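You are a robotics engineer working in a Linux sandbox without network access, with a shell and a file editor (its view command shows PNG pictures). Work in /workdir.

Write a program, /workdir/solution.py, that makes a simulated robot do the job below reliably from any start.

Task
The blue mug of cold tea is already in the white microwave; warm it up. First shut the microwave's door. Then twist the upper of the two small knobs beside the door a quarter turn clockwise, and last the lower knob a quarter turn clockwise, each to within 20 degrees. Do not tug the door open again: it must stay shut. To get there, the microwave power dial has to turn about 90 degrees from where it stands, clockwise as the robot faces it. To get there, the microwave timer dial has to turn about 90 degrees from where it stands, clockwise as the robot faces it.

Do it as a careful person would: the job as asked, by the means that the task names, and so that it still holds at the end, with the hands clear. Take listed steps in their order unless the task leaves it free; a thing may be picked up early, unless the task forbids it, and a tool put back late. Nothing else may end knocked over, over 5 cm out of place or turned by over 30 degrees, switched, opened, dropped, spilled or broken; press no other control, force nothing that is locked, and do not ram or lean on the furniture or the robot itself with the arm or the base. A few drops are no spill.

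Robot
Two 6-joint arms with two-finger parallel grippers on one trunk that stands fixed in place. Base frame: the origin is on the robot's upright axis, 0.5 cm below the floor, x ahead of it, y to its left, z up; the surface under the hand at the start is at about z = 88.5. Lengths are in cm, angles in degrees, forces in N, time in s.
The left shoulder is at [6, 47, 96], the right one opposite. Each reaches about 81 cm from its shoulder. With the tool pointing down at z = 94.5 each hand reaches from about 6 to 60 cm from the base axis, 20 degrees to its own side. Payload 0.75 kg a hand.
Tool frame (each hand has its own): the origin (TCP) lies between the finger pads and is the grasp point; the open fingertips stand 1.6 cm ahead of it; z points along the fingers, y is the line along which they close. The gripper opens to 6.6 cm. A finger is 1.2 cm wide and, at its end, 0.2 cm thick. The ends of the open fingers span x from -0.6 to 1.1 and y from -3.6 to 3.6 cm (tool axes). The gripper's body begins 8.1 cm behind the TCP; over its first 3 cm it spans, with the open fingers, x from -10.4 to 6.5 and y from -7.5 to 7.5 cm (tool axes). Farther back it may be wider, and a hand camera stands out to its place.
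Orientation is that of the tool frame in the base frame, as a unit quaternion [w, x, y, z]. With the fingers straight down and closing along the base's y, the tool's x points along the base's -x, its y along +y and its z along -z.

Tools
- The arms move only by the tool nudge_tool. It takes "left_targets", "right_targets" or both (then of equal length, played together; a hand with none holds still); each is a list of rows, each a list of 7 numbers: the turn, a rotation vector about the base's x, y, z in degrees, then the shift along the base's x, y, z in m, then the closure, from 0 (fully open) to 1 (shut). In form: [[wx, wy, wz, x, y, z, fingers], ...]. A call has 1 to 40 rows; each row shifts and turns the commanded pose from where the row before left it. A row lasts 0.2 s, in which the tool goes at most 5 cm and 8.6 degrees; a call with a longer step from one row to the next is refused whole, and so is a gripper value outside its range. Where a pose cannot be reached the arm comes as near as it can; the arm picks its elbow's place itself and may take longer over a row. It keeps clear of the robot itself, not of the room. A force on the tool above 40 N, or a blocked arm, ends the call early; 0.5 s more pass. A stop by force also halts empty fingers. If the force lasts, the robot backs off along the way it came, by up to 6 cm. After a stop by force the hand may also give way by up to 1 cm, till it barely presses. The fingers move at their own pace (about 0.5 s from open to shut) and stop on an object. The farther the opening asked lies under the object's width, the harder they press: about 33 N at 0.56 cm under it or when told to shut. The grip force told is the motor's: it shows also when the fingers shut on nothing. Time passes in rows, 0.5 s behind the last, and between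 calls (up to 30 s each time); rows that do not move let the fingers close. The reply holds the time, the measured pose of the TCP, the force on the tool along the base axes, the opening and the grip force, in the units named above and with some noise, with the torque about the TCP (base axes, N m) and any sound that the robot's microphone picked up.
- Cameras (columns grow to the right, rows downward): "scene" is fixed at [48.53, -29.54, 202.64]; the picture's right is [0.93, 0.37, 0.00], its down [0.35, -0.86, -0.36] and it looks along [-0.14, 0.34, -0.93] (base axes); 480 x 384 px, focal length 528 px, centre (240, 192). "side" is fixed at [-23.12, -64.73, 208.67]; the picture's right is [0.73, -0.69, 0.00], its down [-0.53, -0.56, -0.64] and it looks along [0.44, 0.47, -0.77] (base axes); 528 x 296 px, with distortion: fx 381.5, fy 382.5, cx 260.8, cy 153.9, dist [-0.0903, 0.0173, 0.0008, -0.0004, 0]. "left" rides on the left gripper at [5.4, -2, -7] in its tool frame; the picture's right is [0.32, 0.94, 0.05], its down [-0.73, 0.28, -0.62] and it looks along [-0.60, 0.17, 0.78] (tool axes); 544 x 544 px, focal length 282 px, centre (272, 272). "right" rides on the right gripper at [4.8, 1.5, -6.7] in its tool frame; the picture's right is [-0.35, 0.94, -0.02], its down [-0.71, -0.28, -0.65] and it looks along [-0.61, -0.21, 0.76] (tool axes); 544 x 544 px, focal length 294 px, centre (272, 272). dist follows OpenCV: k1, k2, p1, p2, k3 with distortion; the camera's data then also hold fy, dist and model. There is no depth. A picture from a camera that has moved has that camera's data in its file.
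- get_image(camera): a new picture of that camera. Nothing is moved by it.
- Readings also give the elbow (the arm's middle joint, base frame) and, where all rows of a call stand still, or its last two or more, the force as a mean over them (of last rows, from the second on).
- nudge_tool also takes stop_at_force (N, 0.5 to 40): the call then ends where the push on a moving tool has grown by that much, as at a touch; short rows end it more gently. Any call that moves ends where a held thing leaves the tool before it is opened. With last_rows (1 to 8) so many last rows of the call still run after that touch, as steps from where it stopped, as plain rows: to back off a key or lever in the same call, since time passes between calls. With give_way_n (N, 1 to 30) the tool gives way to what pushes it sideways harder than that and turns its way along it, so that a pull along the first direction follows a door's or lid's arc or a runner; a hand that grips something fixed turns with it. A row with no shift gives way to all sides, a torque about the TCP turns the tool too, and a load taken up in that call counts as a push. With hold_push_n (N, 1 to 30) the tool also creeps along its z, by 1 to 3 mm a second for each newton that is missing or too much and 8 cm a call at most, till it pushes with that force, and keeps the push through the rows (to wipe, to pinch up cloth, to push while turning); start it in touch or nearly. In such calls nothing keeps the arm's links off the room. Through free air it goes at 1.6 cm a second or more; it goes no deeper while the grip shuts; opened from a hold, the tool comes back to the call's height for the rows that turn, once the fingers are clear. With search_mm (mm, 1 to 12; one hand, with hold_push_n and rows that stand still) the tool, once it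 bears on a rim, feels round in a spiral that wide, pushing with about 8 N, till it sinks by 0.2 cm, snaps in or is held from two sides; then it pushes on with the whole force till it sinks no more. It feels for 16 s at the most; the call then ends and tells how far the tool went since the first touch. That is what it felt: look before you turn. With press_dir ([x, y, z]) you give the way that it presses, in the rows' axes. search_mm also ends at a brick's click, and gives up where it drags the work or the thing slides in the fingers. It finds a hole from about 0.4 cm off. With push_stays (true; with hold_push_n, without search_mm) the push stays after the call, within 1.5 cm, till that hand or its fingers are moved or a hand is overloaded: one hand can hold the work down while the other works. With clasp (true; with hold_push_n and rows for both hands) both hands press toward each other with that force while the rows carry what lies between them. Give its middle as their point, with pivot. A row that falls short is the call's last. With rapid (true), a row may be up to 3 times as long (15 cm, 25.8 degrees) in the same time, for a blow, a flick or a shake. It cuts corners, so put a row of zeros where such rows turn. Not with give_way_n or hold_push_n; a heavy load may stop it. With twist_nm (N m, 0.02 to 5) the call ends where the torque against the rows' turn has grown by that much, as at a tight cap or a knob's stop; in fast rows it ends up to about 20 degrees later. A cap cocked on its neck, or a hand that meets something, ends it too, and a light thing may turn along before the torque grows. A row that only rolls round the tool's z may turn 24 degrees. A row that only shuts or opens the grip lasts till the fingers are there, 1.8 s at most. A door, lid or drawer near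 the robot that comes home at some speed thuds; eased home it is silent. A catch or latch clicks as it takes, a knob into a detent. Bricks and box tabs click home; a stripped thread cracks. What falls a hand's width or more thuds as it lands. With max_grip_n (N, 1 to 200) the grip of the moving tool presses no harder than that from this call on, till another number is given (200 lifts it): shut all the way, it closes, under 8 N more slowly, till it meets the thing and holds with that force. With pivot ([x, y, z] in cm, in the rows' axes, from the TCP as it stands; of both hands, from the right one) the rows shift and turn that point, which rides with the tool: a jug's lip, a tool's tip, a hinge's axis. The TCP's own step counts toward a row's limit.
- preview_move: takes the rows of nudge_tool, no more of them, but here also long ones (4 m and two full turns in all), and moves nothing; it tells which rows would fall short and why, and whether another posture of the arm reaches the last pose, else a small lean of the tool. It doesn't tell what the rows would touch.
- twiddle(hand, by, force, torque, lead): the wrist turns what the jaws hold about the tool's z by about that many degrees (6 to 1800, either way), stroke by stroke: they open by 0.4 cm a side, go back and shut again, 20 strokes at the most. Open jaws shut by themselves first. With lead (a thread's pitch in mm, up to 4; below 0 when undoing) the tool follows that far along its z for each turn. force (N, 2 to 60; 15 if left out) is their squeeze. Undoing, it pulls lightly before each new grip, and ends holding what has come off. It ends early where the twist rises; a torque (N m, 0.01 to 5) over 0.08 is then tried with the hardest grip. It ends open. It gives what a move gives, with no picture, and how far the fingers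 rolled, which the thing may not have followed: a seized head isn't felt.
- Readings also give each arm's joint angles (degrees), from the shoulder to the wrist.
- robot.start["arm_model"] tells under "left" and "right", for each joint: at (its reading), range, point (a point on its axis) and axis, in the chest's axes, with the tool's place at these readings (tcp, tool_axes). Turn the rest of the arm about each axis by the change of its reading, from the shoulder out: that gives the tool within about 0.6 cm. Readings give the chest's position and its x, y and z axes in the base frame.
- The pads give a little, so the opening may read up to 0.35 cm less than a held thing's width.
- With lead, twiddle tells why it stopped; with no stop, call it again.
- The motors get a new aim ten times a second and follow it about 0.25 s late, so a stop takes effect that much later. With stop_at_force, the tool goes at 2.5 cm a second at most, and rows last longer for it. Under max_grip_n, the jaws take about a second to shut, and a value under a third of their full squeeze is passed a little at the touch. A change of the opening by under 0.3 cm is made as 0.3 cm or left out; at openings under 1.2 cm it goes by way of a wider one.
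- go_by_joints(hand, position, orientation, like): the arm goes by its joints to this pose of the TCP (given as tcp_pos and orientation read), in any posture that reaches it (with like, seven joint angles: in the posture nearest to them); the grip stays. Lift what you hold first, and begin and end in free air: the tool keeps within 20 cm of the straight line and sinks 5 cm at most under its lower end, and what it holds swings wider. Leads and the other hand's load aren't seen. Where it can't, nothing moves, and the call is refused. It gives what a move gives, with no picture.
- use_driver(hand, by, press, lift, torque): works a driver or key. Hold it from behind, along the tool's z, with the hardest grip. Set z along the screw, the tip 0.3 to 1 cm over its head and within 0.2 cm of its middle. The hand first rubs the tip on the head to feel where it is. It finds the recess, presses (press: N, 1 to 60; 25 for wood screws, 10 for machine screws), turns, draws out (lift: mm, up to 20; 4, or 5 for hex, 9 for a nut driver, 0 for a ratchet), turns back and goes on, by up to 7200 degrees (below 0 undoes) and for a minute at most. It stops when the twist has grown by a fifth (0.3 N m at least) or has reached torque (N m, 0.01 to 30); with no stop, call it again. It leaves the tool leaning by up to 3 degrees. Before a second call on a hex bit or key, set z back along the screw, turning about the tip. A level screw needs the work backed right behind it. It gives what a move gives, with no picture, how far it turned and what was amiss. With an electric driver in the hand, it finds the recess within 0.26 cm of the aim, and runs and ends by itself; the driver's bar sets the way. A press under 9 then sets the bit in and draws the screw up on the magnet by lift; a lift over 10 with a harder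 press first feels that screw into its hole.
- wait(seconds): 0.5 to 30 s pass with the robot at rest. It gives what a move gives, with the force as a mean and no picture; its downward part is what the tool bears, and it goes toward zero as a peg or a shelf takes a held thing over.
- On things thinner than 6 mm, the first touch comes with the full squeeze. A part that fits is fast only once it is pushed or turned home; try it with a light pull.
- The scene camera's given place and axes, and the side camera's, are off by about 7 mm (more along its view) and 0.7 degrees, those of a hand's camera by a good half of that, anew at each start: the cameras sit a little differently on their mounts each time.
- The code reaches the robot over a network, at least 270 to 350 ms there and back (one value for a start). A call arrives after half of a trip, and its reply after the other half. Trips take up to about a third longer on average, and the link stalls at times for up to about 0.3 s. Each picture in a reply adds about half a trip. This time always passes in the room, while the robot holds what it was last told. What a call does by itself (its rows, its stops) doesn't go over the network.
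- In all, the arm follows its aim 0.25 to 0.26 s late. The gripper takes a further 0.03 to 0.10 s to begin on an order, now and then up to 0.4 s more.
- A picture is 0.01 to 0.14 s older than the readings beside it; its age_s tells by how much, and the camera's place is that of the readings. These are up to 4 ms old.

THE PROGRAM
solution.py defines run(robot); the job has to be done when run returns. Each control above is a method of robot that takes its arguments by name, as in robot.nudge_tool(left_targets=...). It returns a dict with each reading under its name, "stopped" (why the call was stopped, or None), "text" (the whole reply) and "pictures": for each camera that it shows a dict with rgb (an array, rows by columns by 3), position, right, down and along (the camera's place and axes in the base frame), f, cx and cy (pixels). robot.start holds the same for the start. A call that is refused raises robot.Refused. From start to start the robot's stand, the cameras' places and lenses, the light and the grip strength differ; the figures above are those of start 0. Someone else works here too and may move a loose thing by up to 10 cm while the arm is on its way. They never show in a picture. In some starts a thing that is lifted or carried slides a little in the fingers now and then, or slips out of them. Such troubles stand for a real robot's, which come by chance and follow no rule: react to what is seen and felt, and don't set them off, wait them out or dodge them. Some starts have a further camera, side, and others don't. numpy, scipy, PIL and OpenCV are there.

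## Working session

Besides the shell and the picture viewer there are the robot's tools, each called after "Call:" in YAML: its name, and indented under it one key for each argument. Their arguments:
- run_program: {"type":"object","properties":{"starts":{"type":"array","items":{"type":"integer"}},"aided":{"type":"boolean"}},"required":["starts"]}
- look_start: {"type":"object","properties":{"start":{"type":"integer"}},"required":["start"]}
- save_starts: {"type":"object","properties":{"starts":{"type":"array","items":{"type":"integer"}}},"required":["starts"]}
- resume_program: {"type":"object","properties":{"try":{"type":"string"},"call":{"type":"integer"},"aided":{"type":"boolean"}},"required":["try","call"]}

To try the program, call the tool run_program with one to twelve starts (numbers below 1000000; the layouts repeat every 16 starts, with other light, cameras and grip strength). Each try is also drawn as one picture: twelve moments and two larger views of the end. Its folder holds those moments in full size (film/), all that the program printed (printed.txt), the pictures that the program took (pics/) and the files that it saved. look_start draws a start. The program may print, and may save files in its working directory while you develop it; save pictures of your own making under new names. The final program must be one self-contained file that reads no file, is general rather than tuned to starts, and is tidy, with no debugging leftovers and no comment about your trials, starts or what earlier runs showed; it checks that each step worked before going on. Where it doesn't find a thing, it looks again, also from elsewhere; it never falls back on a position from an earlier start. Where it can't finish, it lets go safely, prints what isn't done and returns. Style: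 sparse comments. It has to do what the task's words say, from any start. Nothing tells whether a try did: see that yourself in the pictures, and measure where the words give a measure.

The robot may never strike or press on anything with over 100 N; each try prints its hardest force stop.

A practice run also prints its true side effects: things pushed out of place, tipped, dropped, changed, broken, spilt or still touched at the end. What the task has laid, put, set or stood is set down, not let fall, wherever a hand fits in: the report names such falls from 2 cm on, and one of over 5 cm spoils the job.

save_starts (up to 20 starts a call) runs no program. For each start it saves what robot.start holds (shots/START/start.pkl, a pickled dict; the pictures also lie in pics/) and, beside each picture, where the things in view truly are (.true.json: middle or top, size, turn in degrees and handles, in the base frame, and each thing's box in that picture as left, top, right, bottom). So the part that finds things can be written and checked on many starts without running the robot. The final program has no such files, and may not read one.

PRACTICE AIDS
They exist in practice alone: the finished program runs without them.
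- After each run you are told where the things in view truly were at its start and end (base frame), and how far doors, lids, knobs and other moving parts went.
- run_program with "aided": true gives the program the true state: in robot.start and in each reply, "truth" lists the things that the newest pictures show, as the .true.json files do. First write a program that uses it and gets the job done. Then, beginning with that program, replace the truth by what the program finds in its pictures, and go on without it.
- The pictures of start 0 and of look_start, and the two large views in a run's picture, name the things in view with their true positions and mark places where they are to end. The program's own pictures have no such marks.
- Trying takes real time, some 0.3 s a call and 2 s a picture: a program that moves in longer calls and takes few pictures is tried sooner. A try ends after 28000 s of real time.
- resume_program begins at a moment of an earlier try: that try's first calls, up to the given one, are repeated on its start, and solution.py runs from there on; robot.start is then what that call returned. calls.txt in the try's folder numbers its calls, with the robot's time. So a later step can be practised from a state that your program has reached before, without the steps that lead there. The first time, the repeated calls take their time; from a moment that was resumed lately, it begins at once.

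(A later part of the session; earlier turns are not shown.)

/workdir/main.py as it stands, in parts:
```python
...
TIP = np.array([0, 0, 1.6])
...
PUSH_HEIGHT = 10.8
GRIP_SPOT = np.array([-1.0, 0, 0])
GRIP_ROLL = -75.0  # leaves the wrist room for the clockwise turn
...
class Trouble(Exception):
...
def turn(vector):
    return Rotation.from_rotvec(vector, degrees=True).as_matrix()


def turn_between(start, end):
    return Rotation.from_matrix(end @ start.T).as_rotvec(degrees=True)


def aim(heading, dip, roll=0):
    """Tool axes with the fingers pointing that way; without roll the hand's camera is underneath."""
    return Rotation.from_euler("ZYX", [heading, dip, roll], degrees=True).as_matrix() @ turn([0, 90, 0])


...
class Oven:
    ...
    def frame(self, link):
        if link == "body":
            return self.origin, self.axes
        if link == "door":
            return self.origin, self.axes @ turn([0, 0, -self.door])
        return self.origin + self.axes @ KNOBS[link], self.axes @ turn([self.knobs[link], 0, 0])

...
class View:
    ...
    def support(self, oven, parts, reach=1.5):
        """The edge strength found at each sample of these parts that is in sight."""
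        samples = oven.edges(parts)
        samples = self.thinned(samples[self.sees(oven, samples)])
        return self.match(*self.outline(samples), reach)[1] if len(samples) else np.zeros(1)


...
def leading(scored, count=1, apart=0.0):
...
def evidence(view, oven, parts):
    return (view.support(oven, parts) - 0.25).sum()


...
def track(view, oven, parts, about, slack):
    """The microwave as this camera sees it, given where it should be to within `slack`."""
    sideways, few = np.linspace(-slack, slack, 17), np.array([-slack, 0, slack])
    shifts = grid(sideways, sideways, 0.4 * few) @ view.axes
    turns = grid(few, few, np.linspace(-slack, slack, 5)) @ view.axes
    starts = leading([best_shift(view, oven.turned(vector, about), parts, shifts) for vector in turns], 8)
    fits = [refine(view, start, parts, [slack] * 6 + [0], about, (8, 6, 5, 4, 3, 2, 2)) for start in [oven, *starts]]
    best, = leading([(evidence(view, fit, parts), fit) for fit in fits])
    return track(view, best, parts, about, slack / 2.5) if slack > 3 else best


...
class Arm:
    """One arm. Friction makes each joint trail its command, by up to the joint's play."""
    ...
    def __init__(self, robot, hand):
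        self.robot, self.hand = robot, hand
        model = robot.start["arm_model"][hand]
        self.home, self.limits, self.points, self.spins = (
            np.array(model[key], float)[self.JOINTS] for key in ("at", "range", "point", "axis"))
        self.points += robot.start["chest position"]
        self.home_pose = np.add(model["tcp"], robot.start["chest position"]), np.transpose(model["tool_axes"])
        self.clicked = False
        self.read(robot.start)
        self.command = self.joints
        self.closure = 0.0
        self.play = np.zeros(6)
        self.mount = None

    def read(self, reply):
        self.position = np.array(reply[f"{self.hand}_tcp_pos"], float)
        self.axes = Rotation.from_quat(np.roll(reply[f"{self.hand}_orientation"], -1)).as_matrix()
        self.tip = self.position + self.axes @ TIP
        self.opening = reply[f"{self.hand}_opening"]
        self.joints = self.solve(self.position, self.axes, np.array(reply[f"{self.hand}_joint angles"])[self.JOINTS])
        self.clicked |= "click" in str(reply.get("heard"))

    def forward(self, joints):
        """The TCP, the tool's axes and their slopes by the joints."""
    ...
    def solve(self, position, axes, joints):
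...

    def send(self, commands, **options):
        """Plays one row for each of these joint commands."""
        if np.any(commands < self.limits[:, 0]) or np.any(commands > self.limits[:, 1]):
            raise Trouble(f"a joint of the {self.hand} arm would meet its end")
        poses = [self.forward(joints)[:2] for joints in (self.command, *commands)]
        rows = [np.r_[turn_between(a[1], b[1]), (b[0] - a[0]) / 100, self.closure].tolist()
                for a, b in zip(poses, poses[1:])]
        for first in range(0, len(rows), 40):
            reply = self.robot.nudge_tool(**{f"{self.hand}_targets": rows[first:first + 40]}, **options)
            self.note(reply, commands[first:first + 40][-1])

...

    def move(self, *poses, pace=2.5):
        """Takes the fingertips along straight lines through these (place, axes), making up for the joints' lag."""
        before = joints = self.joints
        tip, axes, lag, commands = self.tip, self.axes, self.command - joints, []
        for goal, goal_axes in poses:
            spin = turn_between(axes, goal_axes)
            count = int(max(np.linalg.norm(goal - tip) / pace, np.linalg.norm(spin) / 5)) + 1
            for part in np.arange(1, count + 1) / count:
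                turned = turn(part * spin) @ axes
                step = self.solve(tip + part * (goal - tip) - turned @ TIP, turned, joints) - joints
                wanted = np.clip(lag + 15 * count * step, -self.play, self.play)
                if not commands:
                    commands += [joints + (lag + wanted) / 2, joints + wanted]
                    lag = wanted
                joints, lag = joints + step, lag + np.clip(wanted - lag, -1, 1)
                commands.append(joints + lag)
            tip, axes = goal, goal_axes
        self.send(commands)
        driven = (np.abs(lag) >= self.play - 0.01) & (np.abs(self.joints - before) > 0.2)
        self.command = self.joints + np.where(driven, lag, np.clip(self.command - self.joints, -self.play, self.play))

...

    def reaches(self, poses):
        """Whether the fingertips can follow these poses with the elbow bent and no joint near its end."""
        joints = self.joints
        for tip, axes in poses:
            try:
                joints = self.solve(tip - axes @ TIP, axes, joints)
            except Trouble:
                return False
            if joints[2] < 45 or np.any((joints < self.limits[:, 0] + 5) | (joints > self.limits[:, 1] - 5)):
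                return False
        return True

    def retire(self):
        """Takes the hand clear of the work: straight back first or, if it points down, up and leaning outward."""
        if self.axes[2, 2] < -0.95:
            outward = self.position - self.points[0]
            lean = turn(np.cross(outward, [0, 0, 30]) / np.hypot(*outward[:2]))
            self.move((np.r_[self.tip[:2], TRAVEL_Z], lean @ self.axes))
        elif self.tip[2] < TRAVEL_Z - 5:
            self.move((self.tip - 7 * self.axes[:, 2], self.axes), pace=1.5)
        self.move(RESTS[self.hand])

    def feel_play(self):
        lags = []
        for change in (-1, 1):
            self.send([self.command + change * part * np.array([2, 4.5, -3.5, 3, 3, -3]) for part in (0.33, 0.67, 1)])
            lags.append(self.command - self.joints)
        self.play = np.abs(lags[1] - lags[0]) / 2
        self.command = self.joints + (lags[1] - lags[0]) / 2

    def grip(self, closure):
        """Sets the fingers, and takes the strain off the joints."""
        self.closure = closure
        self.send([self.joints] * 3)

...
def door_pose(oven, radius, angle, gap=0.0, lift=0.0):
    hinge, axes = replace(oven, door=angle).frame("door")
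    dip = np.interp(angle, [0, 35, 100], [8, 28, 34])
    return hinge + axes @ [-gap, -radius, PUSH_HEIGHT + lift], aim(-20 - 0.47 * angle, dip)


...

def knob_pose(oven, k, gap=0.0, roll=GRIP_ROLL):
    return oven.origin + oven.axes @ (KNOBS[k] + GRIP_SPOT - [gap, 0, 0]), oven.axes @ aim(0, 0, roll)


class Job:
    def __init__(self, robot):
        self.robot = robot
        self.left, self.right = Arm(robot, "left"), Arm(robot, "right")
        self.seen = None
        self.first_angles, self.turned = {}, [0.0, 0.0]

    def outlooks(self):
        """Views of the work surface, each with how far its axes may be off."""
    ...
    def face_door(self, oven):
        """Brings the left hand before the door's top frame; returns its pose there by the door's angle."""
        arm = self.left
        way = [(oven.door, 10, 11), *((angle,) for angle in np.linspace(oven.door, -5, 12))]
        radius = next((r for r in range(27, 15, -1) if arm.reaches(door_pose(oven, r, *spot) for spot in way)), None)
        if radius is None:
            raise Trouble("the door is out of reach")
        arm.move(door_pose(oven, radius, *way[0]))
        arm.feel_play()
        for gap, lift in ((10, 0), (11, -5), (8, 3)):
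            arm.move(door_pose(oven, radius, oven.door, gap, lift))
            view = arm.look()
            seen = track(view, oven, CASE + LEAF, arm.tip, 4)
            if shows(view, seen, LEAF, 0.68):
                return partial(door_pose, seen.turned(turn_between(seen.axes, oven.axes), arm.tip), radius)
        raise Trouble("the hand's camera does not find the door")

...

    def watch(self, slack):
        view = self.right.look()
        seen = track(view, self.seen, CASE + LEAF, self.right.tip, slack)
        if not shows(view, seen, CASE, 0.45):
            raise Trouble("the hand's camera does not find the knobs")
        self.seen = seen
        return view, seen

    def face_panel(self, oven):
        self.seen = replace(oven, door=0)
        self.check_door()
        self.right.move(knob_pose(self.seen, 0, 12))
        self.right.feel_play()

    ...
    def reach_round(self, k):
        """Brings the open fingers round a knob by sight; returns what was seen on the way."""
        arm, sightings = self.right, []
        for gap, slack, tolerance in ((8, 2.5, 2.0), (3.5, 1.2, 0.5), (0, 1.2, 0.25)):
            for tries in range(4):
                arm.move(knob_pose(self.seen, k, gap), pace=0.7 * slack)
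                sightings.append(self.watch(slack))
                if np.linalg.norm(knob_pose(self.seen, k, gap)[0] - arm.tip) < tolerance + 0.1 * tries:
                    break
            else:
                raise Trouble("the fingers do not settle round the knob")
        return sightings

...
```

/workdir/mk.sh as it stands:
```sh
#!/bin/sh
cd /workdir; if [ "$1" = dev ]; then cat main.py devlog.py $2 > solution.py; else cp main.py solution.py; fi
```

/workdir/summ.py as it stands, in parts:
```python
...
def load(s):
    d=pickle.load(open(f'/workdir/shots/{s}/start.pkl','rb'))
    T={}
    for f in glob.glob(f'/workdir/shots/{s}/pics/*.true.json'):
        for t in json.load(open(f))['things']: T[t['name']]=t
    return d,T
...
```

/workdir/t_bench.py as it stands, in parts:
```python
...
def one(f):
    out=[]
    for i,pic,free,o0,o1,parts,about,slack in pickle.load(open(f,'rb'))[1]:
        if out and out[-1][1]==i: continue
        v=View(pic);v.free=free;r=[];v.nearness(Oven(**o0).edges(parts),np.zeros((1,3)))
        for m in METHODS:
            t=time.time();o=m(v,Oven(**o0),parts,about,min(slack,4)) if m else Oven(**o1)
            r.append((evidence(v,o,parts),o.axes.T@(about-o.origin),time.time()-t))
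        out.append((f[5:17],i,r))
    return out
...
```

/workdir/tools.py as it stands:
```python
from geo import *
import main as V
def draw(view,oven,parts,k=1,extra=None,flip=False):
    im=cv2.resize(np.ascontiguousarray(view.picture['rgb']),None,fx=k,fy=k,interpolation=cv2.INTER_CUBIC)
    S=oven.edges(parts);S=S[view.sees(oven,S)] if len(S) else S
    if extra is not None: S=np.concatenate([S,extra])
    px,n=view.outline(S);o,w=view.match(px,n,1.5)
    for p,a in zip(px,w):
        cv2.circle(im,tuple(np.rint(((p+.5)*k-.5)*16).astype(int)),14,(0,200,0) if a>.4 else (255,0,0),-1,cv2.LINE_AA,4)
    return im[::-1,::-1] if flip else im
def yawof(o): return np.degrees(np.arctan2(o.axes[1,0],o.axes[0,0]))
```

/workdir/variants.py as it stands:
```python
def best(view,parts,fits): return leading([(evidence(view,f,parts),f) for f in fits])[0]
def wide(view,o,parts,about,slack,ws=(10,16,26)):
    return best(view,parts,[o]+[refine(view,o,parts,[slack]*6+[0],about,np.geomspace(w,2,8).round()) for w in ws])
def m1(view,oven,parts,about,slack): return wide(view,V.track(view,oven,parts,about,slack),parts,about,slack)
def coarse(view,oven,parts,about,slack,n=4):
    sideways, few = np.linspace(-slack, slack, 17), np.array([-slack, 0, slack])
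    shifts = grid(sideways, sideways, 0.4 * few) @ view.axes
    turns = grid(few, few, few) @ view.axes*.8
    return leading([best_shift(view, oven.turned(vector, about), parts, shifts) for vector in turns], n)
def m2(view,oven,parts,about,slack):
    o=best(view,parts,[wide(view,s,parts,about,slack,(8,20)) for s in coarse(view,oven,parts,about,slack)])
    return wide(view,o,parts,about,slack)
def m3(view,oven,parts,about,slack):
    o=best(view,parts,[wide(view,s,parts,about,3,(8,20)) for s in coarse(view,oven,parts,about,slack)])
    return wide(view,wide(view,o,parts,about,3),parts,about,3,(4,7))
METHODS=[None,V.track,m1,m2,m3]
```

```bash
cd /workdir && cat > brief.py <<'E'
import sys,glob,re,pickle,numpy as np
for f in sorted(sum((glob.glob(f'/workdir/runs/{p}*/log.txt') for p in sys.argv[1:]),[])):
    L=open(f).read().splitlines();C=pickle.load(open(f.replace('.txt','.pkl'),'rb'))[0]
    g=lambda p:[l for l in L if l.startswith(p)]
    F=lambda h:max([np.linalg.norm(r[h+'_wrist_force']) for n,k,r in C if 't' in r])
    tr=[l for a,l in zip(L[1:]+[''],L) if l.startswith('track') and not a.startswith('track')]
    sup=[re.findall(r'([\d.]+)/(\d+)',l) for l in tr]
    jump=[np.linalg.norm([float(x) for x in re.search(r'jump \[(.*?)\]',l)[1].split()]) for l in tr]
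    print(f.split('/')[3][4:],'F%d/%d'%(F('left'),F('right')),'steps',sum(' nu l 1 ' in l for l in L),'heard',[f"{i}{r['heard']}" for i,(n,k,r) in enumerate(C) if r.get('heard')],'mount',[l[6:] for l in g('mount') if 'None' in l],'door',[l[5:] for l in g('door')],'fin',[l.split()[-1] for l in g('fin')],
      'leaf',sup and sup[0][1][0],'case',min([s[0][0] for s in sup[1:]],default=0),min([int(s[0][1]) for s in sup[1:]],default=0),'jump',np.round(jump,1).tolist(),*[l[8:70] for l in g('TROUBLE') if 'arm\'s reach' not in l])
E
python3 brief.py 012 | tr -d "',"; sed -n '10,48p' runs/012_start99/log.txt | cut -c1-130
```

```text
start103 F28/35 steps 13 heard [29click 50click] mount [] door [0.0 0.75] fin [-4.0 92.0 4.0 88.0] leaf 0.86 case 0.63 68 jump [0.9 2.5 1.4 0.4 0.1 0.2 0.0 0.0 0.4 0.1 0.9 0.2 0.2 0.0 0.2 0.3 1.5]
start97 F30/33 steps 9 heard [26click 49click] mount [] door [-0.25 0.0] fin [2.0 92.0 2.0 92.0] leaf 0.89 case 0.68 58 jump [1.6 2.5 1.6 0.5 0.1 0.5 0.3 0.1 0.1 0.4 0.4 1.1 0.3 0.4 0.1 0.3 0.1 1.9]
start98 F29/25 steps 12 heard [28click 43click] mount [] door [0.25 0.5] fin [0.0 90.0 6.0 88.0] leaf 0.90 case 0.67 56 jump [1.7 0.3 0.2 0.2 0.1 0.2 0.3 0.4 0.1 0.0 0.2 0.2 0.4]
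start99 F37/21 steps 10 heard [28click 49click] mount [] door [0.0 0.0 0.25] fin [-2.0 90.0 4.0 88.0] leaf 0.93 case 0.60 57 jump [1.7 1.9 1.5 0.2 0.4 0.1 0.1 0.2 0.3 0.5 1.1 0.3 0.1 0.4 0.1 0.1 0.4 1.3 2.4 0.3 0.5 0.1 0.2 0.0 0.3 0.2 1.2] (stopped in row 1 (left hand): the force on the tool passed i (stopped in row 6 (left hand): the force on the tool passed i (the fingers do not settle round the knob)
err [ 0.24 -0.08 0.24] [-0.2 -0.4 -0.2]
6 nu l 13 17.0 [35.48, 33.71, 126.85] F [-1 0 4] Tx 0.11 o 6.61 0.1 [ -3 -26 93 49 78 -55]
err [-0.53 0.25 0.45] [-0.6 -0.8 0.3]
7 nu l 3 18.5 [35.2, 35.35, 126.03] F [9 1 9] Tx -0.07 o 6.61 0.1 [ -5 -29 97 47 76 -52]
8 nu l 3 20.0 [35.49, 33.83, 126.34] F [ -7 0 -11] Tx 0.02 o 6.61 0.1 [ -3 -26 94 49 78 -55]
play [0.07 0.8 0.49 0.42 0.42 0.31]
9 nu l 7 22.3 [35.97, 33.63, 115.13] F [7 2 6] Tx 0.16 o 6.61 0.0 [ -2 -29 118 54 65 -72]
err [-0.06 0.17 -0.29] [-0.1 0.1 -0.1]
10 pic left []
mount [ 0.42 -0.05 0.48]
track tip [-24.35 5.88 11.7 ] jump [-0. -0. -0.] [ 0. 0. -0.] sup 0.76/36 0.93/95 0.00/0
track tip [-24.35 5.88 11.7 ] jump [1.16 0.38 1.2 ] [ 2.8 0.2 -0.3] sup 0.76/36 0.93/95 0.00/0
11 nu l 5 28.7 [36.15, 26.69, 114.59] F [-9 4 -7] Tx -0.03 o 0.0 25.9 [ 16 -27 117 45 50 -58]
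err [0. 0. 0.35] [0.7 0.1 0.1]
12 nu l 11 31.8 [39.23, 15.88, 113.73] F [-8 9 -5] Tx 0.17 o 0.0 25.9 [ 40 -14 109 17 26 -20]
err [-0.03 -0.24 -0.46] [ 0.4 -0.5 -0. ]
13 nu l 9 34.5 [43.72, 10.13, 113.86] F [-8 11 -8] Tx -0.34 o 0.0 25.8 [ 46 -1 95 -12 26 14]
err [-0.06 0.03 -0.3 ] [ 0.5 0.4 -0.2]
14 nu l 9 37.2 [50.0, 5.64, 113.99] F [-9 12 -3] Tx 0.18 o 0.0 25.9 [ 48 13 82 -41 23 44]
err [ 0.17 -0.18 0.01] [-0.3 -0.3 -0.2]
15 nu l 6 39.2 [53.59, 4.29, 113.48] F [-10 13 -2] Tx -0.22 o 0.0 25.5 [ 48 20 76 -61 24 65]
err [-0.16 -0. -0.35] [ 0.3 -0.3 0.3]
16 nu l 8 41.7 [57.06, 3.65, 113.64] F [-13 15 -2] Tx -0.22 o 0.0 25.7 [ 47 27 68 -70 25 73]
err [ 0.09 0.04 -0.08] [0. 0.3 0.1]
17 nu l 1 42.8 [57.43, 3.84, 113.76] F [-13 14 -3] Tx 0.1 o 0.0 26.0 [ 47 27 67 -69 25 72]
18 nu l 1 43.9 [57.78, 4.06, 113.7] F [-14 14 -2] Tx 0.18 o 0.0 25.7 [ 46 27 67 -69 25 72]
19 nu l 1 45.0 [58.13, 4.18, 113.73] F [-15 14 -3] Tx 0.18 o 0.0 26.3 [ 46 27 66 -68 24 71]
20 nu l 1 46.1 [58.5, 4.35, 113.71] F [-14 13 -3] Tx 0.19 o 0.0 26.0 [ 46 28 66 -67 24 70]
21 nu l 1 47.1 [58.93, 4.55, 113.73] F [-13 12 -1] Tx 0.09 o 0.0 25.5 [ 45 28 65 -66 24 69]
22 nu l 1 48.2 [59.18, 4.63, 113.71] F [-16 13 -3] Tx 0.2 o 0.0 25.8 [ 45 28 65 -66 24 69]
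23 nu l 1 49.2 [59.3, 4.58, 113.72] F [-22 18 -2] Tx 0.23 o 0.0 25.5 [ 45 29 64 -65 23 68]
24 nu l 1 50.3 [59.41, 4.49, 113.74] F [-25 20 -3] Tx 0.24 o 0.0 26.2 [ 44 29 64 -64 23 67]
25 nu l 1 51.4 [59.49, 4.38, 113.74] F [-31 21 -4] Tx 0.23 o 0.0 25.9 [ 44 29 63 -64 23 66]
26 nu l 1 52.8 [59.19, 3.88, 113.77] F [-1 -2 1] Tx -0.05 o 0.0 0.1 [ 45 29 63 -63 23 65] stopped in row 1 (left hand): the force 
TROUBLE ('stopped in row 1 (left hand): the force on the tool passed its limit at 40 N (the readings are from after the stop); the
27 nu l 6 54.9 [57.75, 3.93, 112.74] F [ 16 -17 1] Tx -0.14 o 0.0 0.1 [ 47 28 67 -70 25 73]
err [ 0.78 0.34 -1. ] [1. 0.6 0.7]
28 nu l 6 56.8 [59.63, 4.89, 114.23] F [ 9 -9 3] Tx -0.13 o 0.0 0.1 [ 44 29 63 -62 23 65] stopped in row 6 (left hand): the force 
TROUBLE ('stopped in row 6 (left hand): the force on the tool passed its limit at 40 N (the readings are from after the stop); the
```

```bash
cd /workdir; grep -B34 'settle' runs/012_start99/log.txt | grep -v pic | cut -c1-140; echo; sed -n '/^door/,/^fin/p' runs/012_start103/log.txt | grep -v pic | cut -c1-140 | head -34;  sed -n '/^door/,/^fin/p' runs/012_start97/log.txt | grep -v pic | cut -c1-140 | head -34
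```

```text
track tip [ -5.31 -40.33 5.89] jump [-0.14 -0.02 -0.31] [ 0.3 -0.6 0.7] sup 0.71/91 0.89/7 0.19/13
53 nu r 6 120.7 [49.48, -10.99, 109.87] F [11 14 -2] Tx -0.08 o 6.57 0.1 [ 56 18 95 -100 55 122]
err [ 0.01 -0.11 0.27] [0.2 0.2 0. ]
track tip [-10.08 -40.75 5.99] jump [-0.07 -0.47 -0.21] [ 0.1 0. -0.4] sup 0.72/102 0.75/18 0.29/21
fin 0 2 90.0
55 nu r 20 128.3 [50.67, -11.28, 99.58] F [2 2 6] Tx 0.07 o 6.57 0.0 [ 53 27 105 -123 58 62]
err [-0.06 -0.24 -0.44] [-0.6 1.6 1.3]
track tip [ -8.36 -40.88 -3.63] jump [ 0.74 -0.52 0.57] [0. 1.1 0.3] sup 0.68/161 0.89/88 0.36/25
57 nu r 7 133.2 [54.48, -9.74, 99.59] F [-10 -12 3] Tx 0.02 o 6.57 0.0 [ 51 33 94 -123 55 60]
err [0.07 0.35 0.21] [ 0.5 -0.2 0.2]
track tip [ -4.67 -39.65 -3.53] jump [-0.28 0.18 -0.01] [ 0. -0.4 -0. ] sup 0.70/88 0.92/82 0.40/28
59 nu r 3 137.2 [54.68, -10.44, 98.89] F [2 4 4] Tx -0.01 o 6.57 0.1 [ 50 33 96 -123 56 61]
err [-0.03 -0.22 -0.52] [-0.2 0.4 -0.2]
track tip [ -4.5 -40.4 -4.18] jump [ 0.06 -0.06 0.1 ] [-0.1 0.1 0.1] sup 0.65/80 0.92/82 0.45/27
61 nu r 7 142.0 [58.18, -9.49, 99.77] F [-12 -11 3] Tx 0.01 o 6.57 0.1 [ 47 37 87 -124 51 58]
err [0.05 0.28 0.47] [-0.3 -0.4 0.3]
track tip [ -0.98 -39.53 -3.36] jump [-0.06 0.37 -0.09] [-0.1 0. -0.1] sup 0.66/63 0.89/64 0.32/16
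63 nu r 3 145.9 [58.13, -10.28, 99.1] F [13 14 -7] Tx 0.02 o 6.57 0.1 [ 47 37 88 -124 52 59]
err [-0.1 -0.17 -0.33] [ 0.2 -0. -0.2]
track tip [ -1.09 -40.37 -4.02] jump [ 0.03 -0.09 0.07] [-0. -0.1 0. ] sup 0.63/60 0.90/68 0.29/15
65 nu r 3 149.9 [58.19, -9.76, 99.82] F [ 0 -2 -9] Tx -0.01 o 6.57 0.1 [ 47 37 87 -123 51 58]
err [0. 0.28 0.47] [0.3 0.1 0. ]
track tip [ -1.03 -39.84 -3.3 ] jump [-0.07 0.07 -0.03] [-0. -0.2 -0. ] sup 0.64/63 0.90/65 0.23/12
67 nu r 3 153.8 [58.36, -10.63, 98.97] F [1 3 5] Tx -0.04 o 6.57 0.0 [ 46 37 89 -125 52 59]
err [ 0.1 -0.54 -0.42] [-0.5 0.3 -0.2]
track tip [ -0.57 -40.71 -4.04] jump [ 0.39 -0.04 0.17] [ 0.2 -2.1 -1.8] sup 0.76/125 0.40/27 0.29/15
TROUBLE ('the fingers do not settle round the knob',)

door 0.0
34 nu r 18 75.9 [43.29, -0.81, 107.79] F [0 3 5] Tx 0.1 o 6.6 0.0 [ 69 30 79 -95 67 36]
err [-0.2 0.26 0.31] [1.2 0.9 0.7]
35 nu r 3 77.4 [44.43, -1.94, 108.35] F [ 7 21 -2] Tx 0.03 o 6.6 0.1 [ 67 28 82 -98 64 38]
36 nu r 3 78.8 [43.59, -1.15, 107.39] F [ -6 -18 -1] Tx 0.01 o 6.6 0.1 [ 69 30 80 -96 67 36]
play [0.25 1.26 0.66 0.34 0.39 0.44]
37 nu r 5 80.7 [47.7, -1.05, 107.21] F [-10 -17 0] Tx 0.08 o 6.6 0.1 [ 64 34 74 -97 63 34]
err [ 0.21 -0.11 -0.11] [-0.2 0. 0.1]
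track tip [ -9.76 -39.78 4.98] jump [-0.97 0.49 -0.87] [ 1. -0.5 -1.4] sup 0.73/140 0.87/96 0.44/44
39 nu r 9 86.0 [52.87, -1.27, 107.61] F [-13 -19 -2] Tx -0.04 o 6.6 0.1 [ 59 40 64 -96 60 30]
err [-0.11 0.1 -0.41] [-0.1 0.2 0.2]
track tip [ -4.41 -40.44 5.45] jump [ 0.19 -0.39 -0.08] [ 0.8 -0.7 -2. ] sup 0.63/118 0.75/61 0.49/52
41 nu r 3 90.1 [52.54, -0.95, 108.2] F [-10 -21 -1] Tx -0.03 o 6.6 0.0 [ 60 41 60 -95 63 30]
err [-0.25 -0.02 0.11] [ 0.3 -0.2 -0. ]
track tip [ -4.84 -40.16 6.08] jump [-0.08 0.01 0.03] [-0.3 0.4 0.9] sup 0.71/112 0.72/59 0.50/50
43 nu r 7 94.9 [56.64, -0.97, 107.89] F [-17 -23 -2] Tx -0.04 o 6.6 0.0 [ 56 46 51 -93 58 24]
err [ 0.26 0.04 -0.11] [ 0.1 -0. -0.2]
track tip [ -0.8 -40.27 5.73] jump [-0.07 -0.16 -0.11] [-0.1 1.4 1.4] sup 0.65/76 0.79/50 0.35/23
45 nu r 3 98.9 [56.56, -0.84, 107.81] F [16 26 -2] Tx -0.06 o 6.6 0.1 [ 56 45 52 -92 56 23]
err [ 0.11 0.06 -0.37] [-0.4 0.4 -0. ]
track tip [ -0.87 -40.11 5.61] jump [ 0.01 -0.01 0.02] [-0.1 0.1 0. ] sup 0.66/81 0.78/49 0.37/26
47 nu r 3 102.8 [56.27, -0.73, 108.2] F [13 17 -2] Tx 0.06 o 6.6 0.1 [ 57 45 53 -92 56 23]
err [-0.17 0.16 0.05] [-0.1 0.2 0.2]
track tip [ -1.14 -39.98 5.99] jump [0.03 0.01 0.01] [0. 0.1 0. ] sup 0.66/81 0.79/52 0.41/27
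fin 0 6 -4.0
door 0.75
door -0.25
31 nu r 18 76.4 [48.71, -5.08, 107.27] F [1 4 5] Tx 0.04 o 6.6 0.1 [ 62 29 82 -97 62 38]
err [-0.03 0.3 0.58] [1.2 0.7 1. ]
32 nu r 3 77.9 [49.59, -6.16, 107.67] F [10 18 -3] Tx -0.01 o 6.6 0.0 [ 60 27 85 -100 59 40]
33 nu r 3 79.3 [48.94, -5.35, 106.76] F [ -8 -18 0] Tx 0.0 o 6.6 0.1 [ 61 29 83 -98 62 38]
play [0.24 1.19 0.65 0.39 0.18 0.53]
34 nu r 5 81.3 [52.76, -5.47, 106.5] F [-12 -17 1] Tx 0.03 o 6.6 0.3 [ 57 34 76 -99 60 36]
err [ 0.03 -0.02 0.04] [-0.6 -0.2 0.2]
track tip [-10.02 -39.39 5.11] jump [-1.04 0.78 -0.89] [ 1. -0.7 -1.8] sup 0.71/118 0.88/96 0.53/52
36 nu r 9 86.7 [58.26, -6.54, 106.71] F [-14 -18 -2] Tx -0.04 o 6.6 0.0 [ 52 39 66 -97 56 32]
err [-0. -0.07 -0.39] [ 0.4 0.4 -0.1]
track tip [ -4.44 -40.55 5.14] jump [ 0.04 -0.32 -0.42] [0.4 1.4 0.1] sup 0.72/95 0.85/71 0.50/39
38 nu r 4 91.0 [58.16, -5.98, 107.55] F [-2 -4 -8] Tx -0.06 o 6.6 0.0 [ 52 40 63 -94 55 28]
err [-0.12 0.18 -0.01] [-0.1 0.1 0.1]
track tip [ -4.61 -40.05 6.01] jump [ 0.02 -0.08 0.08] [-0. -0.1 0.3] sup 0.75/92 0.82/70 0.49/35
40 nu r 7 95.8 [61.93, -6.36, 107.13] F [-19 -20 -1] Tx -0.09 o 6.6 0.0 [ 49 45 54 -92 52 25]
err [ 0.18 -0.11 -0.12] [ 0.2 0.1 -0.1]
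track tip [ -1.01 -40.63 5.61] jump [-0.2 -0.37 -0.23] [ 0.2 -0.5 0.4] sup 0.68/69 0.79/54 0.42/22
42 nu r 3 99.8 [61.95, -5.85, 107.66] F [-14 -16 0] Tx 0.03 o 6.6 0.0 [ 49 45 52 -93 51 23]
err [-0.02 0.05 0.2 ] [-0.6 -0.2 0.1]
track tip [ -0.83 -39.93 6.22] jump [0.2 0.16 0.07] [-0. 0.4 -0.2] sup 0.70/58 0.81/54 0.44/23
44 nu r 3 103.8 [61.77, -6.03, 106.78] F [21 22 -1] Tx -0.11 o 6.6 0.0 [ 49 45 54 -92 52 25]
err [ 0.01 0.02 -0.65] [ 0.9 0.6 -0.1]
track tip [ -1.02 -40.12 5.35] jump [-0.07 0.03 0.04] [0.1 0.2 0. ] sup 0.70/69 0.78/52 0.47/25
46 nu r 3 107.7 [62.0, -6.13, 107.58] F [-1 0 -8] Tx -0.06 o 6.6 0.0 [ 49 45 53 -92 52 23]
err [ 0.18 -0.06 0.22] [-0.8 -0.2 -0.1]
track tip [ -0.78 -40.24 6.12] jump [ 0.06 -0.05 -0.06] [-0.1 0. -0. ] sup 0.70/61 0.80/54 0.41/20
fin 0 7 2.0
door 0.0
```

```bash
cd /workdir && cat > t_hyst.py <<'E'
from tools import *
np.set_printoptions(linewidth=200,suppress=True,precision=2,floatmode='fixed',sign=' ')
run,lo,hi=sys.argv[1],int(sys.argv[2]),int(sys.argv[3])
C=pickle.load(open(f'runs/{run}/log.pkl','rb'))[0]
class R: start=C[0][2]
a=V.Arm(R,'right');p,A=a.position.copy(),a.axes.copy();last=a.joints
for i,(n,k,r) in enumerate(C):
    if 'right_targets' not in k: continue
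    for row in k['right_targets']: p=p+np.array(row[3:6])*100;A=V.turn(row[:3])@A
    a.read(r);c=a.solve(p,A,a.joints)
    if lo<=i<=hi: print(i,len(k['right_targets']),'moved',a.joints-last,'lag',c-a.joints,np.rint(r['right_wrist_force']).astype(int))
    last=a.joints
E
python3 t_hyst.py 012_start97 31 54;python3 t_hyst.py 012_start99 33 68; grep play runs/012_start99/log.txt
```

```text
31 18 moved [ -5.48   4.81  20.45 -45.37 -11.63 -33.67] lag [-0.12  0.28 -0.42 -0.28  0.54 -0.01] [ 1  4  5]
32 3 moved [-1.94 -2.06  3.08 -2.84 -3.03  2.22] lag [-0.18 -2.15 -0.02 -0.40  0.58  0.77] [10 18 -3]
33 3 moved [ 1.52  2.11 -2.20  2.23  2.63 -1.95] lag [ 0.30  0.23 -1.30  0.33  0.94 -0.28] [ -8 -18   0]
34 5 moved [-3.72  4.46 -6.48 -1.17 -2.44 -2.27] lag [-0.13  0.35 -1.54  0.03  0.61  0.01] [-12 -17   1]
36 9 moved [ -5.28   5.87 -10.91   1.89  -3.75  -3.34] lag [-0.11  0.40 -2.02  0.66  0.61 -0.66] [-14 -18  -2]
38 4 moved [ 0.38  0.04 -2.49  3.02 -0.40 -3.85] lag [ 0.17 -1.82 -2.28  0.56  0.52 -0.62] [-2 -4 -8]
40 7 moved [-3.38  5.37 -8.94  1.70 -3.59 -3.87] lag [-0.11  0.31 -1.92  0.49  0.62 -0.61] [-19 -20  -1]
42 3 moved [ 0.21  0.51 -1.40 -0.45 -0.32 -1.04] lag [ 0.32  0.36 -1.79 -0.11  0.57  0.02] [-14 -16   0]
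44 3 moved [ 0.06 -0.25  1.30  0.87  0.21  1.71] lag [ 0.34 -2.20 -1.01  0.43  1.04 -0.20] [21 22 -1]
46 3 moved [-0.21  0.04 -1.21  0.16 -0.03 -2.52] lag [-0.04 -2.37 -1.71 -0.03  0.49 -0.08] [-1  0 -8]
48 3 moved [-0.07 -0.26  1.05 -1.02 -0.50  1.75] lag [ 0.27 -1.08 -1.79  1.01  1.20 -1.12] [ 22  24   3]
49 17 moved [ 0.57  1.32 -3.59  4.53  1.63 85.09] lag [-0.12 -1.71 -0.65  0.13  0.61  0.18] [-13 -21  -2]
50 3 moved [ 0.20 -0.04 -2.07  2.49  1.85 -1.86] lag [ 0.18 -0.43 -1.45  0.98  0.14 -1.11] [-16 -21  -3]
51 5 moved [ 3.93 -4.60  8.32 -0.86  5.15  4.51] lag [ 0.10 -2.99  0.40  0.12 -0.01  0.27] [ 18  24   0]
53 6 moved [ 4.56 -6.45 11.79 -2.25  4.38  6.42] lag [ 0.05 -2.74  0.09  0.08 -0.20  0.10] [ 14  21   0]
33 20 moved [ -2.25  10.89  16.49 -62.12  -4.80 -22.42] lag [-0.24  0.06  1.15 -2.39  0.66  1.61] [-1  1  4]
34 3 moved [-2.08 -2.48  3.52 -3.43 -3.10  2.60] lag [-0.18 -1.93  1.09 -2.06  0.87  2.13] [ 8 13 -3]
35 3 moved [ 1.56  2.01 -1.89  2.42  2.28 -2.18] lag [ 0.28  0.53 -0.48 -1.37  1.47  1.20] [ -6 -12   1]
36 5 moved [-4.06  4.87 -7.60 -1.59 -2.94 -0.83] lag [-0.09  0.38 -0.35 -1.87  0.90  1.30] [-10 -10  -1]
38 7 moved [-3.59  4.72 -7.81  2.26 -7.15 -4.34] lag [-0.06 -0.03  0.11 -1.92  0.61  1.64] [-12 -12  -2]
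40 7 moved [-3.08  4.03 -7.05 -0.18 -4.28 -1.96] lag [-0.11 -0.04 -0.00 -1.95  0.71  1.44] [-12 -12   0]
42 3 moved [-0.04 -0.74  0.55  2.47 -0.38 -3.00] lag [-0.17 -2.64  1.31 -2.23  0.65  2.09] [13 16 -4]
44 3 moved [-0.11 -0.29 -1.03  0.60 -0.26  0.71] lag [-0.07 -2.48  0.25 -2.50  0.78  2.23] [ 0  1 -9]
46 3 moved [ 0.00 -0.01  1.81 -1.90  0.66  0.55] lag [ 0.05 -1.28  1.22 -2.41  1.17  1.92] [ 7  7  2]
48 3 moved [-0.03 -0.11 -0.00 -0.13 -0.03 -0.50] lag [ 0.07 -1.21  0.37 -1.99  0.83  2.02] [-8 -6 -1]
49 17 moved [ 0.72  0.33 -1.80  5.09  0.01 84.66] lag [ 0.16 -0.96 -0.41 -0.33  1.94  1.29] [-1 -7  0]
50 3 moved [ 0.35 -0.09 -1.59  4.51  0.74 -4.45] lag [ 0.49 -0.52 -0.77 -0.23  1.52  0.10] [-8 -8 -3]
51 5 moved [ 3.72 -4.59  6.28  2.68  4.69 -0.79] lag [ 0.60 -1.67 -0.45 -0.13  1.80  0.22] [13 14 -3]
53 6 moved [ 4.54 -5.78  8.51  0.36  4.59  2.44] lag [ 0.72 -1.32 -0.39  0.03  2.13  0.56] [11 14 -2]
55 20 moved [ -3.25   9.83   9.90 -22.65   2.59 -60.22] lag [ 0.04  0.58  0.37 -1.74  1.89  0.93] [ 2  2  6]
57 7 moved [ -2.43   5.77 -10.12   0.29  -2.75  -2.19] lag [-0.11  0.45 -0.57 -1.32  1.23  0.98] [-10 -12   3]
59 3 moved [-0.64  0.24  1.03 -0.78  0.33  0.70] lag [-0.04  0.17  0.64 -1.86  1.82  1.41] [ 2  4  4]
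61 7 moved [-2.64  3.70 -8.67 -0.35 -4.42 -3.37] lag [-0.13  0.38 -0.45 -1.44  1.27  1.64] [-12 -11   3]
63 3 moved [-0.41 -0.14  1.57 -0.48  0.69  1.64] lag [-0.14 -2.22  0.52 -1.58  1.42  1.48] [13 14 -7]
65 3 moved [ 0.30 -0.19 -1.28  1.01 -0.75 -1.46] lag [ 0.07 -1.96 -0.45 -1.85  1.05  1.46] [ 0 -2 -9]
67 3 moved [-0.80  0.17  1.59 -1.64  0.55  1.36] lag [ 0.09  0.32  0.49 -1.91  1.86  1.89] [ 1  3  5]
play [0.07 0.8 0.49 0.42 0.42 0.31]
play [0.22 1.25 0.8 0.29 0.36 0.41]
play [0.15 1.17 0.63 0.36 0.28 0.12]
```

```bash
cd /workdir && python3 - <<'E'
s=open('main.py').read()
def cut(s,a,b,new):
    i=s.index(a);j=s.index(b,i);return s[:i]+new+s[j:]
s=s.replace("    best, = leading([(evidence(view, fit, parts), fit) for fit in fits])\n","    best = max(fits, key=lambda fit: view.support(fit, parts).mean())\n")
s=cut(s,'    def send(','    def move(','''    def send(self, commands):
        """Plays one row for each of these joint commands."""
        if np.any(commands < self.limits[:, 0]) or np.any(commands > self.limits[:, 1]):
            raise Trouble(f"a joint of the {self.hand} arm would meet its end")
        poses = [self.forward(joints)[:2] for joints in (self.command, *commands)]
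        droop = self.aimed @ poses[0][1].T
        rows = [np.r_[droop @ turn_between(a[1], b[1]), (b[0] - a[0]) / 100, self.closure].tolist()
                for a, b in zip(poses, poses[1:])]
        for first in range(0, len(rows), 40):
            reply = self.robot.nudge_tool(**{f"{self.hand}_targets": rows[first:first + 40]})
            self.read(reply)
            cut_short = reply["stopped"] or next((key for key in reply if "out of reach" in key), None)
            if cut_short:
                self.command, self.aimed = self.joints, self.axes
                raise Trouble(cut_short)
        self.command, self.aimed = commands[-1], droop @ poses[-1][1]

''')
s=s.replace('''        self.command = self.joints
        self.closure = 0.0''','''        self.command, self.aimed = self.joints, self.axes
        self.closure = 0.0''')
s=cut(s,'    def feel_play(','    def grip(','''    def feel_play(self):
        lags = []
        for stroke in np.outer([-1, 1], [2, 4.5, -3, 2, 2, -2]):
            self.send([self.command + part * stroke for part in (0.25, 0.5, 0.75, 1, 1)])
            lags.append(self.command - self.joints)
        lag = 0.85 * (lags[1] - lags[0]) / 2  # a little under, so that small steps don't overshoot
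        self.play, self.command = np.abs(lag), self.joints + lag

''')
s=cut(s,'    def reaches(','    def retire(','''    def reaches(self, poses, bend):
        """Whether the fingertips can follow these poses with the elbow so far bent and no joint near its end."""
        joints = self.joints
        for tip, axes in poses:
            try:
                joints = self.solve(tip - axes @ TIP, axes, joints)
            except Trouble:
                return False
            if joints[2] < bend or np.any((joints < self.limits[:, 0] + 5) | (joints > self.limits[:, 1] - 5)):
                return False
        return True

''')
s=cut(s,'        radius = next(','        arm.move(door_pose(oven, radius, *way[0]))','''        for radius in range(27, 15, -1):
            if arm.reaches([door_pose(oven, radius, *spot) for spot in way], 45):
                break
''')
s=cut(s,'def knob_pose(','class Job','')
s=s.replace('''    def watch(self, slack):''','''    def knob_pose(self, k, gap=0.0):
        middle, axes = self.seen.frame(k)[0], self.seen.axes
        return middle - (GRIP_GAP + gap) * axes[:, 0], axes @ aim(self.lean, 0, GRIP_ROLL)

    def watch(self, slack):''')
s=s.replace("knob_pose(self.seen, ","self.knob_pose(").replace("GRIP_SPOT = np.array([-1.0, 0, 0])","GRIP_GAP = 1.0")
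s=s.replace('''        self.right.move(self.knob_pose(0, 12))
''','''        self.lean = 0  # a stretched arm's friction reads as a large force, so the wrist is kept nearer
        while self.lean < 12 and not self.right.reaches([self.knob_pose(0)], 60):
            self.lean += 2
        self.right.move(self.knob_pose(0, 12))
''')
s=s.replace('''        self.seen = None
        self.first_angles''','''        self.seen, self.lean = None, 0
        self.first_angles''')
s=s.replace("((8, 2.5, 2.0), (3.5, 1.2, 0.5), (0, 1.2, 0.25))","((8, 2.5, 2.0), (3.5, 1.2, 0.5), (0, 1.2, 0.3))")
s=s.replace("for tries in range(4):","for tries in range(5):")
s=s.replace("np.linalg.norm(self.knob_pose(k, gap)[0] - arm.tip) < tolerance + 0.1 * tries","np.abs((self.knob_pose(k, gap)[0] - arm.tip) @ arm.axes).max() < tolerance + 0.07 * tries")
open('main.py','w').write(s)
E
echo "METHODS=[None,V.track]" > variants.py; sed -i 's/if out and out\[-1\]\[1\]==i: continue/if slack==1.6: continue/' t_bench.py; python3 t_bench.py 011 012; ./mk.sh dev
```

```text
011_start102 8 101 [0. 6.] [0.   0.69]
011_start102 36 123 [13.  0.] [0.41 0.  ]
011_start98/ 8 125 [41.  0.] [1.61 0.  ]
011_start99/ 35 120 [23.  0.] [0.6 0. ]
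012_start99/ 74 146 [0. 2.] [0.   0.33]
130 loss [1.  0.4] dist [0.04  0.034] [1.61 0.69] time [0.   0.99]
```

Call:
run_program:
  starts: [104,105,106,108,110,113]

```text
start 104: the program ran to its end; ended at 144 s after 60 calls; force stops 0; side effects: none; picture: runs/013_start104/film.png
truly, at the start (base frame, cm): microwave door middle [44.2, 32.1, 103.2], turned to 96.7 degrees (shut 0.0, open 100.0); microwave power dial middle [56.6, -9.8, 108.5], turned to 0.0 degrees (shut 0.0, open 180.0); microwave timer dial middle [56.6, -9.8, 98.8], turned to -0.0 degrees (shut 0.0, open 300.0); muslin tea bundle middle [33.8, -41.6, 89.1]; muslin tea bundle middle [33.2, -48.6, 89.1]
truly, at the end (base frame, cm): microwave door middle [61.2, 12.8, 103.2], turned to -0.0 degrees (shut 0.0, open 100.0); microwave power dial middle [56.6, -9.8, 108.5], turned to 91.1 degrees (shut 0.0, open 180.0); microwave timer dial middle [56.6, -9.8, 98.8], turned to 86.4 degrees (shut 0.0, open 300.0); muslin tea bundle middle [33.8, -41.6, 89.1]
truly, parts that move: microwave door turns from 0 (shut) to 100 (open) degrees: 96.7 at the start, -0 to 96.7 on the way, -0 at the end; microwave power dial turns from 0 (shut) to 180 (open) degrees: 0 at the start, 0 to 91.1 on the way, 91.1 at the end; microwave timer dial turns from 0 (shut) to 300 (open) degrees: -0 at the start, -0 to 89.9 on the way, 86.4 at the end; aroma diffuser power switch turns from -28 (shut) to 28 (open) degrees: -28 at the start, -28 to -28 on the way, -28 at the end; aroma diffuser lid turns from 0 (shut) to 98 (open) degrees: -0 at the start, -0 to -0 on the way, -0 at the end; microwave turntable turns from 0 (shut) to 90 (open) degrees: 0 at the start, 0 to 363 on the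 way, 363 at the end
The door is shut and both knobs have had their quarter turn.

start 105: the program ran to its end; ended at 143 s after 62 calls; force stops 0; side effects: none; picture: runs/013_start105/film.png
truly, at the start (base frame, cm): microwave door middle [50.3, 21.8, 102.7], turned to 55.8 degrees (shut 0.0, open 100.0); microwave power dial middle [59.3, -8.6, 108.0], turned to 0.0 degrees (shut 0.0, open 180.0); microwave timer dial middle [59.3, -8.6, 98.3], turned to -0.0 degrees (shut 0.0, open 300.0); tea mug middle [31.2, -57.4, 92.1], turned 116.0 degrees; muslin tea bundle middle [35.1, -46.9, 88.6]; muslin tea bundle middle [35.8, -40.0, 88.6]; herb brewer nozzle needle middle [56.4, -59.2, 102.4], slid to -0.0 (shut 0.0, open 0.3); herb brewer brew key middle [61.4, -65.8, 103.4], slid to -0.0 (shut 0.0, open 0.3); bar jug middle [37.4, -81.8, 94.6], turned -111.0 degrees; herb brewer lid middle [71.6, -60.8, 121.2], turned to -0.0 degrees (shut 0.0, open 98.0)
truly, at the end (base frame, cm): microwave door middle [64.4, 14.0, 102.7], turned to -0.0 degrees (shut 0.0, open 100.0); microwave power dial middle [59.3, -8.6, 108.0], turned to 90.4 degrees (shut 0.0, open 180.0); microwave timer dial middle [59.3, -8.6, 98.3], turned to 86.3 degrees (shut 0.0, open 300.0); muslin tea bundle middle [35.8, -40.0, 88.6]
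truly, parts that move: microwave door turns from 0 (shut) to 100 (open) degrees: 55.8 at the start, -0 to 55.8 on the way, -0 at the end; microwave power dial turns from 0 (shut) to 180 (open) degrees: 0 at the start, 0 to 90.4 on the way, 90.4 at the end; microwave timer dial turns from 0 (shut) to 300 (open) degrees: -0 at the start, -0 to 89.6 on the way, 86.3 at the end; herb brewer nozzle needle slides from 0 (shut) to 3 (open) mm: -0 at the start, -0 to -0 on the way, -0 at the end; herb brewer brew key slides from 0 (shut) to 3 (open) mm: -0 at the start, -0 to -0 on the way, -0 at the end; herb brewer lid turns from 0 (shut) to 98 (open) degrees: -0 at the start, -0 to -0 on the way, -0 at the end; microwave turntable turns from 0 (shut) to 90 (open) degrees: 0 at the start, 0 to 358 on the way, 358 at the end
The door is shut and both knobs have had their quarter turn.

start 106: the program ran to its end; ended at 155 s after 65 calls; force stops 0; side effects: none; picture: runs/013_start106/film.png
truly, at the start (base frame, cm): microwave door middle [46.7, 29.7, 102.4], turned to 75.1 degrees (shut 0.0, open 100.0); microwave power dial middle [62.8, -4.2, 107.8], turned to 0.0 degrees (shut 0.0, open 180.0); microwave timer dial middle [62.8, -4.2, 98.1], turned to -0.0 degrees (shut 0.0, open 300.0); muslin tea bundle middle [43.9, -38.5, 88.4]
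truly, at the end (base frame, cm): microwave door middle [64.8, 18.9, 102.4], turned to 0.0 degrees (shut 0.0, open 100.0); microwave power dial middle [62.8, -4.2, 107.8], turned to 94.9 degrees (shut 0.0, open 180.0); microwave timer dial middle [62.8, -4.2, 98.1], turned to 89.4 degrees (shut 0.0, open 300.0); muslin tea bundle middle [43.9, -38.5, 88.4]
truly, parts that move: microwave door turns from 0 (shut) to 100 (open) degrees: 75.1 at the start, 0 to 75.1 on the way, 0 at the end; microwave power dial turns from 0 (shut) to 180 (open) degrees: 0 at the start, 0 to 94.9 on the way, 94.9 at the end; microwave timer dial turns from 0 (shut) to 300 (open) degrees: -0 at the start, -0 to 92.9 on the way, 89.4 at the end; aroma diffuser power switch turns from -28 (shut) to 28 (open) degrees: -28 at the start, -28 to -28 on the way, -28 at the end; microwave turntable turns from 0 (shut) to 90 (open) degrees: 0 at the start, 0 to 367.3 on the way, 367.3 at the end
The door is shut and both knobs have had their quarter turn.

start 108: the program ran to its end; ended at 158 s after 66 calls; force stops 0; side effects: none; picture: runs/013_start108/film.png
truly, at the start (base frame, cm): microwave door middle [48.1, 18.1, 102.6], turned to 50.0 degrees (shut 0.0, open 100.0); microwave power dial middle [56.9, -10.6, 108.0], turned to 0.0 degrees (shut 0.0, open 180.0); microwave timer dial middle [56.9, -10.6, 98.2], turned to -0.0 degrees (shut 0.0, open 300.0); muslin tea bundle middle [34.3, -42.7, 88.6]
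truly, at the end (base frame, cm): microwave door middle [61.4, 12.0, 102.6], turned to -0.0 degrees (shut 0.0, open 100.0); microwave power dial middle [56.9, -10.6, 108.0], turned to 90.2 degrees (shut 0.0, open 180.0); microwave timer dial middle [56.9, -10.6, 98.2], turned to 86.2 degrees (shut 0.0, open 300.0); muslin tea bundle middle [34.3, -42.7, 88.6]
truly, parts that move: microwave door turns from 0 (shut) to 100 (open) degrees: 50 at the start, -0 to 50 on the way, -0 at the end; microwave power dial turns from 0 (shut) to 180 (open) degrees: 0 at the start, 0 to 90.2 on the way, 90.2 at the end; microwave timer dial turns from 0 (shut) to 300 (open) degrees: -0 at the start, -0 to 89.9 on the way, 86.2 at the end; microwave turntable turns from 0 (shut) to 90 (open) degrees: 0 at the start, 0 to 377.2 on the way, 377.2 at the end
The door is shut and both knobs have had their quarter turn.

start 110: the program ran to its end; ended at 152 s after 64 calls; force stops 0; side effects: none; picture: runs/013_start110/film.png
truly, at the start (base frame, cm): microwave door middle [48.4, 24.8, 102.7], turned to 57.1 degrees (shut 0.0, open 100.0); microwave power dial middle [61.4, -4.5, 108.0], turned to 0.0 degrees (shut 0.0, open 180.0); microwave timer dial middle [61.4, -4.5, 98.3], turned to -0.0 degrees (shut 0.0, open 300.0); muslin tea bundle middle [42.4, -45.6, 88.6]; muslin tea bundle middle [42.2, -38.6, 88.6]; tea mug middle [47.3, -61.7, 92.1], turned 166.0 degrees; herb brewer nozzle needle middle [65.2, -55.1, 102.4], slid to -0.0 (shut 0.0, open 0.3); herb brewer brew key middle [70.9, -60.9, 103.4], slid to -0.0 (shut 0.0, open 0.3)
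truly, at the end (base frame, cm): microwave door middle [63.6, 18.5, 102.7], turned to -0.0 degrees (shut 0.0, open 100.0); microwave power dial middle [61.4, -4.5, 108.0], turned to 91.0 degrees (shut 0.0, open 180.0); microwave timer dial middle [61.4, -4.5, 98.3], turned to 86.9 degrees (shut 0.0, open 300.0); muslin tea bundle middle [42.2, -38.6, 88.6]
truly, parts that move: microwave door turns from 0 (shut) to 100 (open) degrees: 57.1 at the start, -0 to 57.1 on the way, -0 at the end; microwave power dial turns from 0 (shut) to 180 (open) degrees: 0 at the start, 0 to 91 on the way, 91 at the end; microwave timer dial turns from 0 (shut) to 300 (open) degrees: -0 at the start, -0 to 90.5 on the way, 86.9 at the end; herb brewer nozzle needle slides from 0 (shut) to 3 (open) mm: -0 at the start, -0 to -0 on the way, -0 at the end; herb brewer brew key slides from 0 (shut) to 3 (open) mm: -0 at the start, -0 to -0 on the way, -0 at the end; microwave turntable turns from 0 (shut) to 90 (open) degrees: 0 at the start, 0 to 366 on the way, 366 at the end
The door is shut and both knobs have had their quarter turn.

start 113: the program ran to its end; ended at 156 s after 64 calls; force stops 0; side effects: none; picture: runs/013_start113/film.png
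truly, at the start (base frame, cm): microwave door middle [46.0, 37.5, 102.9], turned to 99.0 degrees (shut 0.0, open 100.0); microwave power dial middle [61.8, -4.0, 108.2], turned to 0.0 degrees (shut 0.0, open 180.0); microwave timer dial middle [61.8, -4.0, 98.5], turned to -0.0 degrees (shut 0.0, open 300.0); muslin tea bundle middle [41.7, -37.6, 88.9]
truly, at the end (base frame, cm): microwave door middle [64.6, 19.0, 102.9], turned to -0.0 degrees (shut 0.0, open 100.0); microwave power dial middle [61.8, -4.0, 108.2], turned to 90.2 degrees (shut 0.0, open 180.0); microwave timer dial middle [61.8, -4.0, 98.5], turned to 85.6 degrees (shut 0.0, open 300.0); muslin tea bundle middle [41.7, -37.6, 88.9]
truly, parts that move: microwave door turns from 0 (shut) to 100 (open) degrees: 99 at the start, -0 to 99 on the way, -0 at the end; microwave power dial turns from 0 (shut) to 180 (open) degrees: 0 at the start, 0 to 90.2 on the way, 90.2 at the end; microwave timer dial turns from 0 (shut) to 300 (open) degrees: -0 at the start, -0 to 89.1 on the way, 85.6 at the end; aroma diffuser lid turns from 0 (shut) to 98 (open) degrees: -0 at the start, -0 to -0 on the way, -0 at the end; microwave turntable turns from 0 (shut) to 90 (open) degrees: 0 at the start, 0 to 368.9 on the way, 368.9 at the end
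The door is shut and both knobs have had their quarter turn.
```

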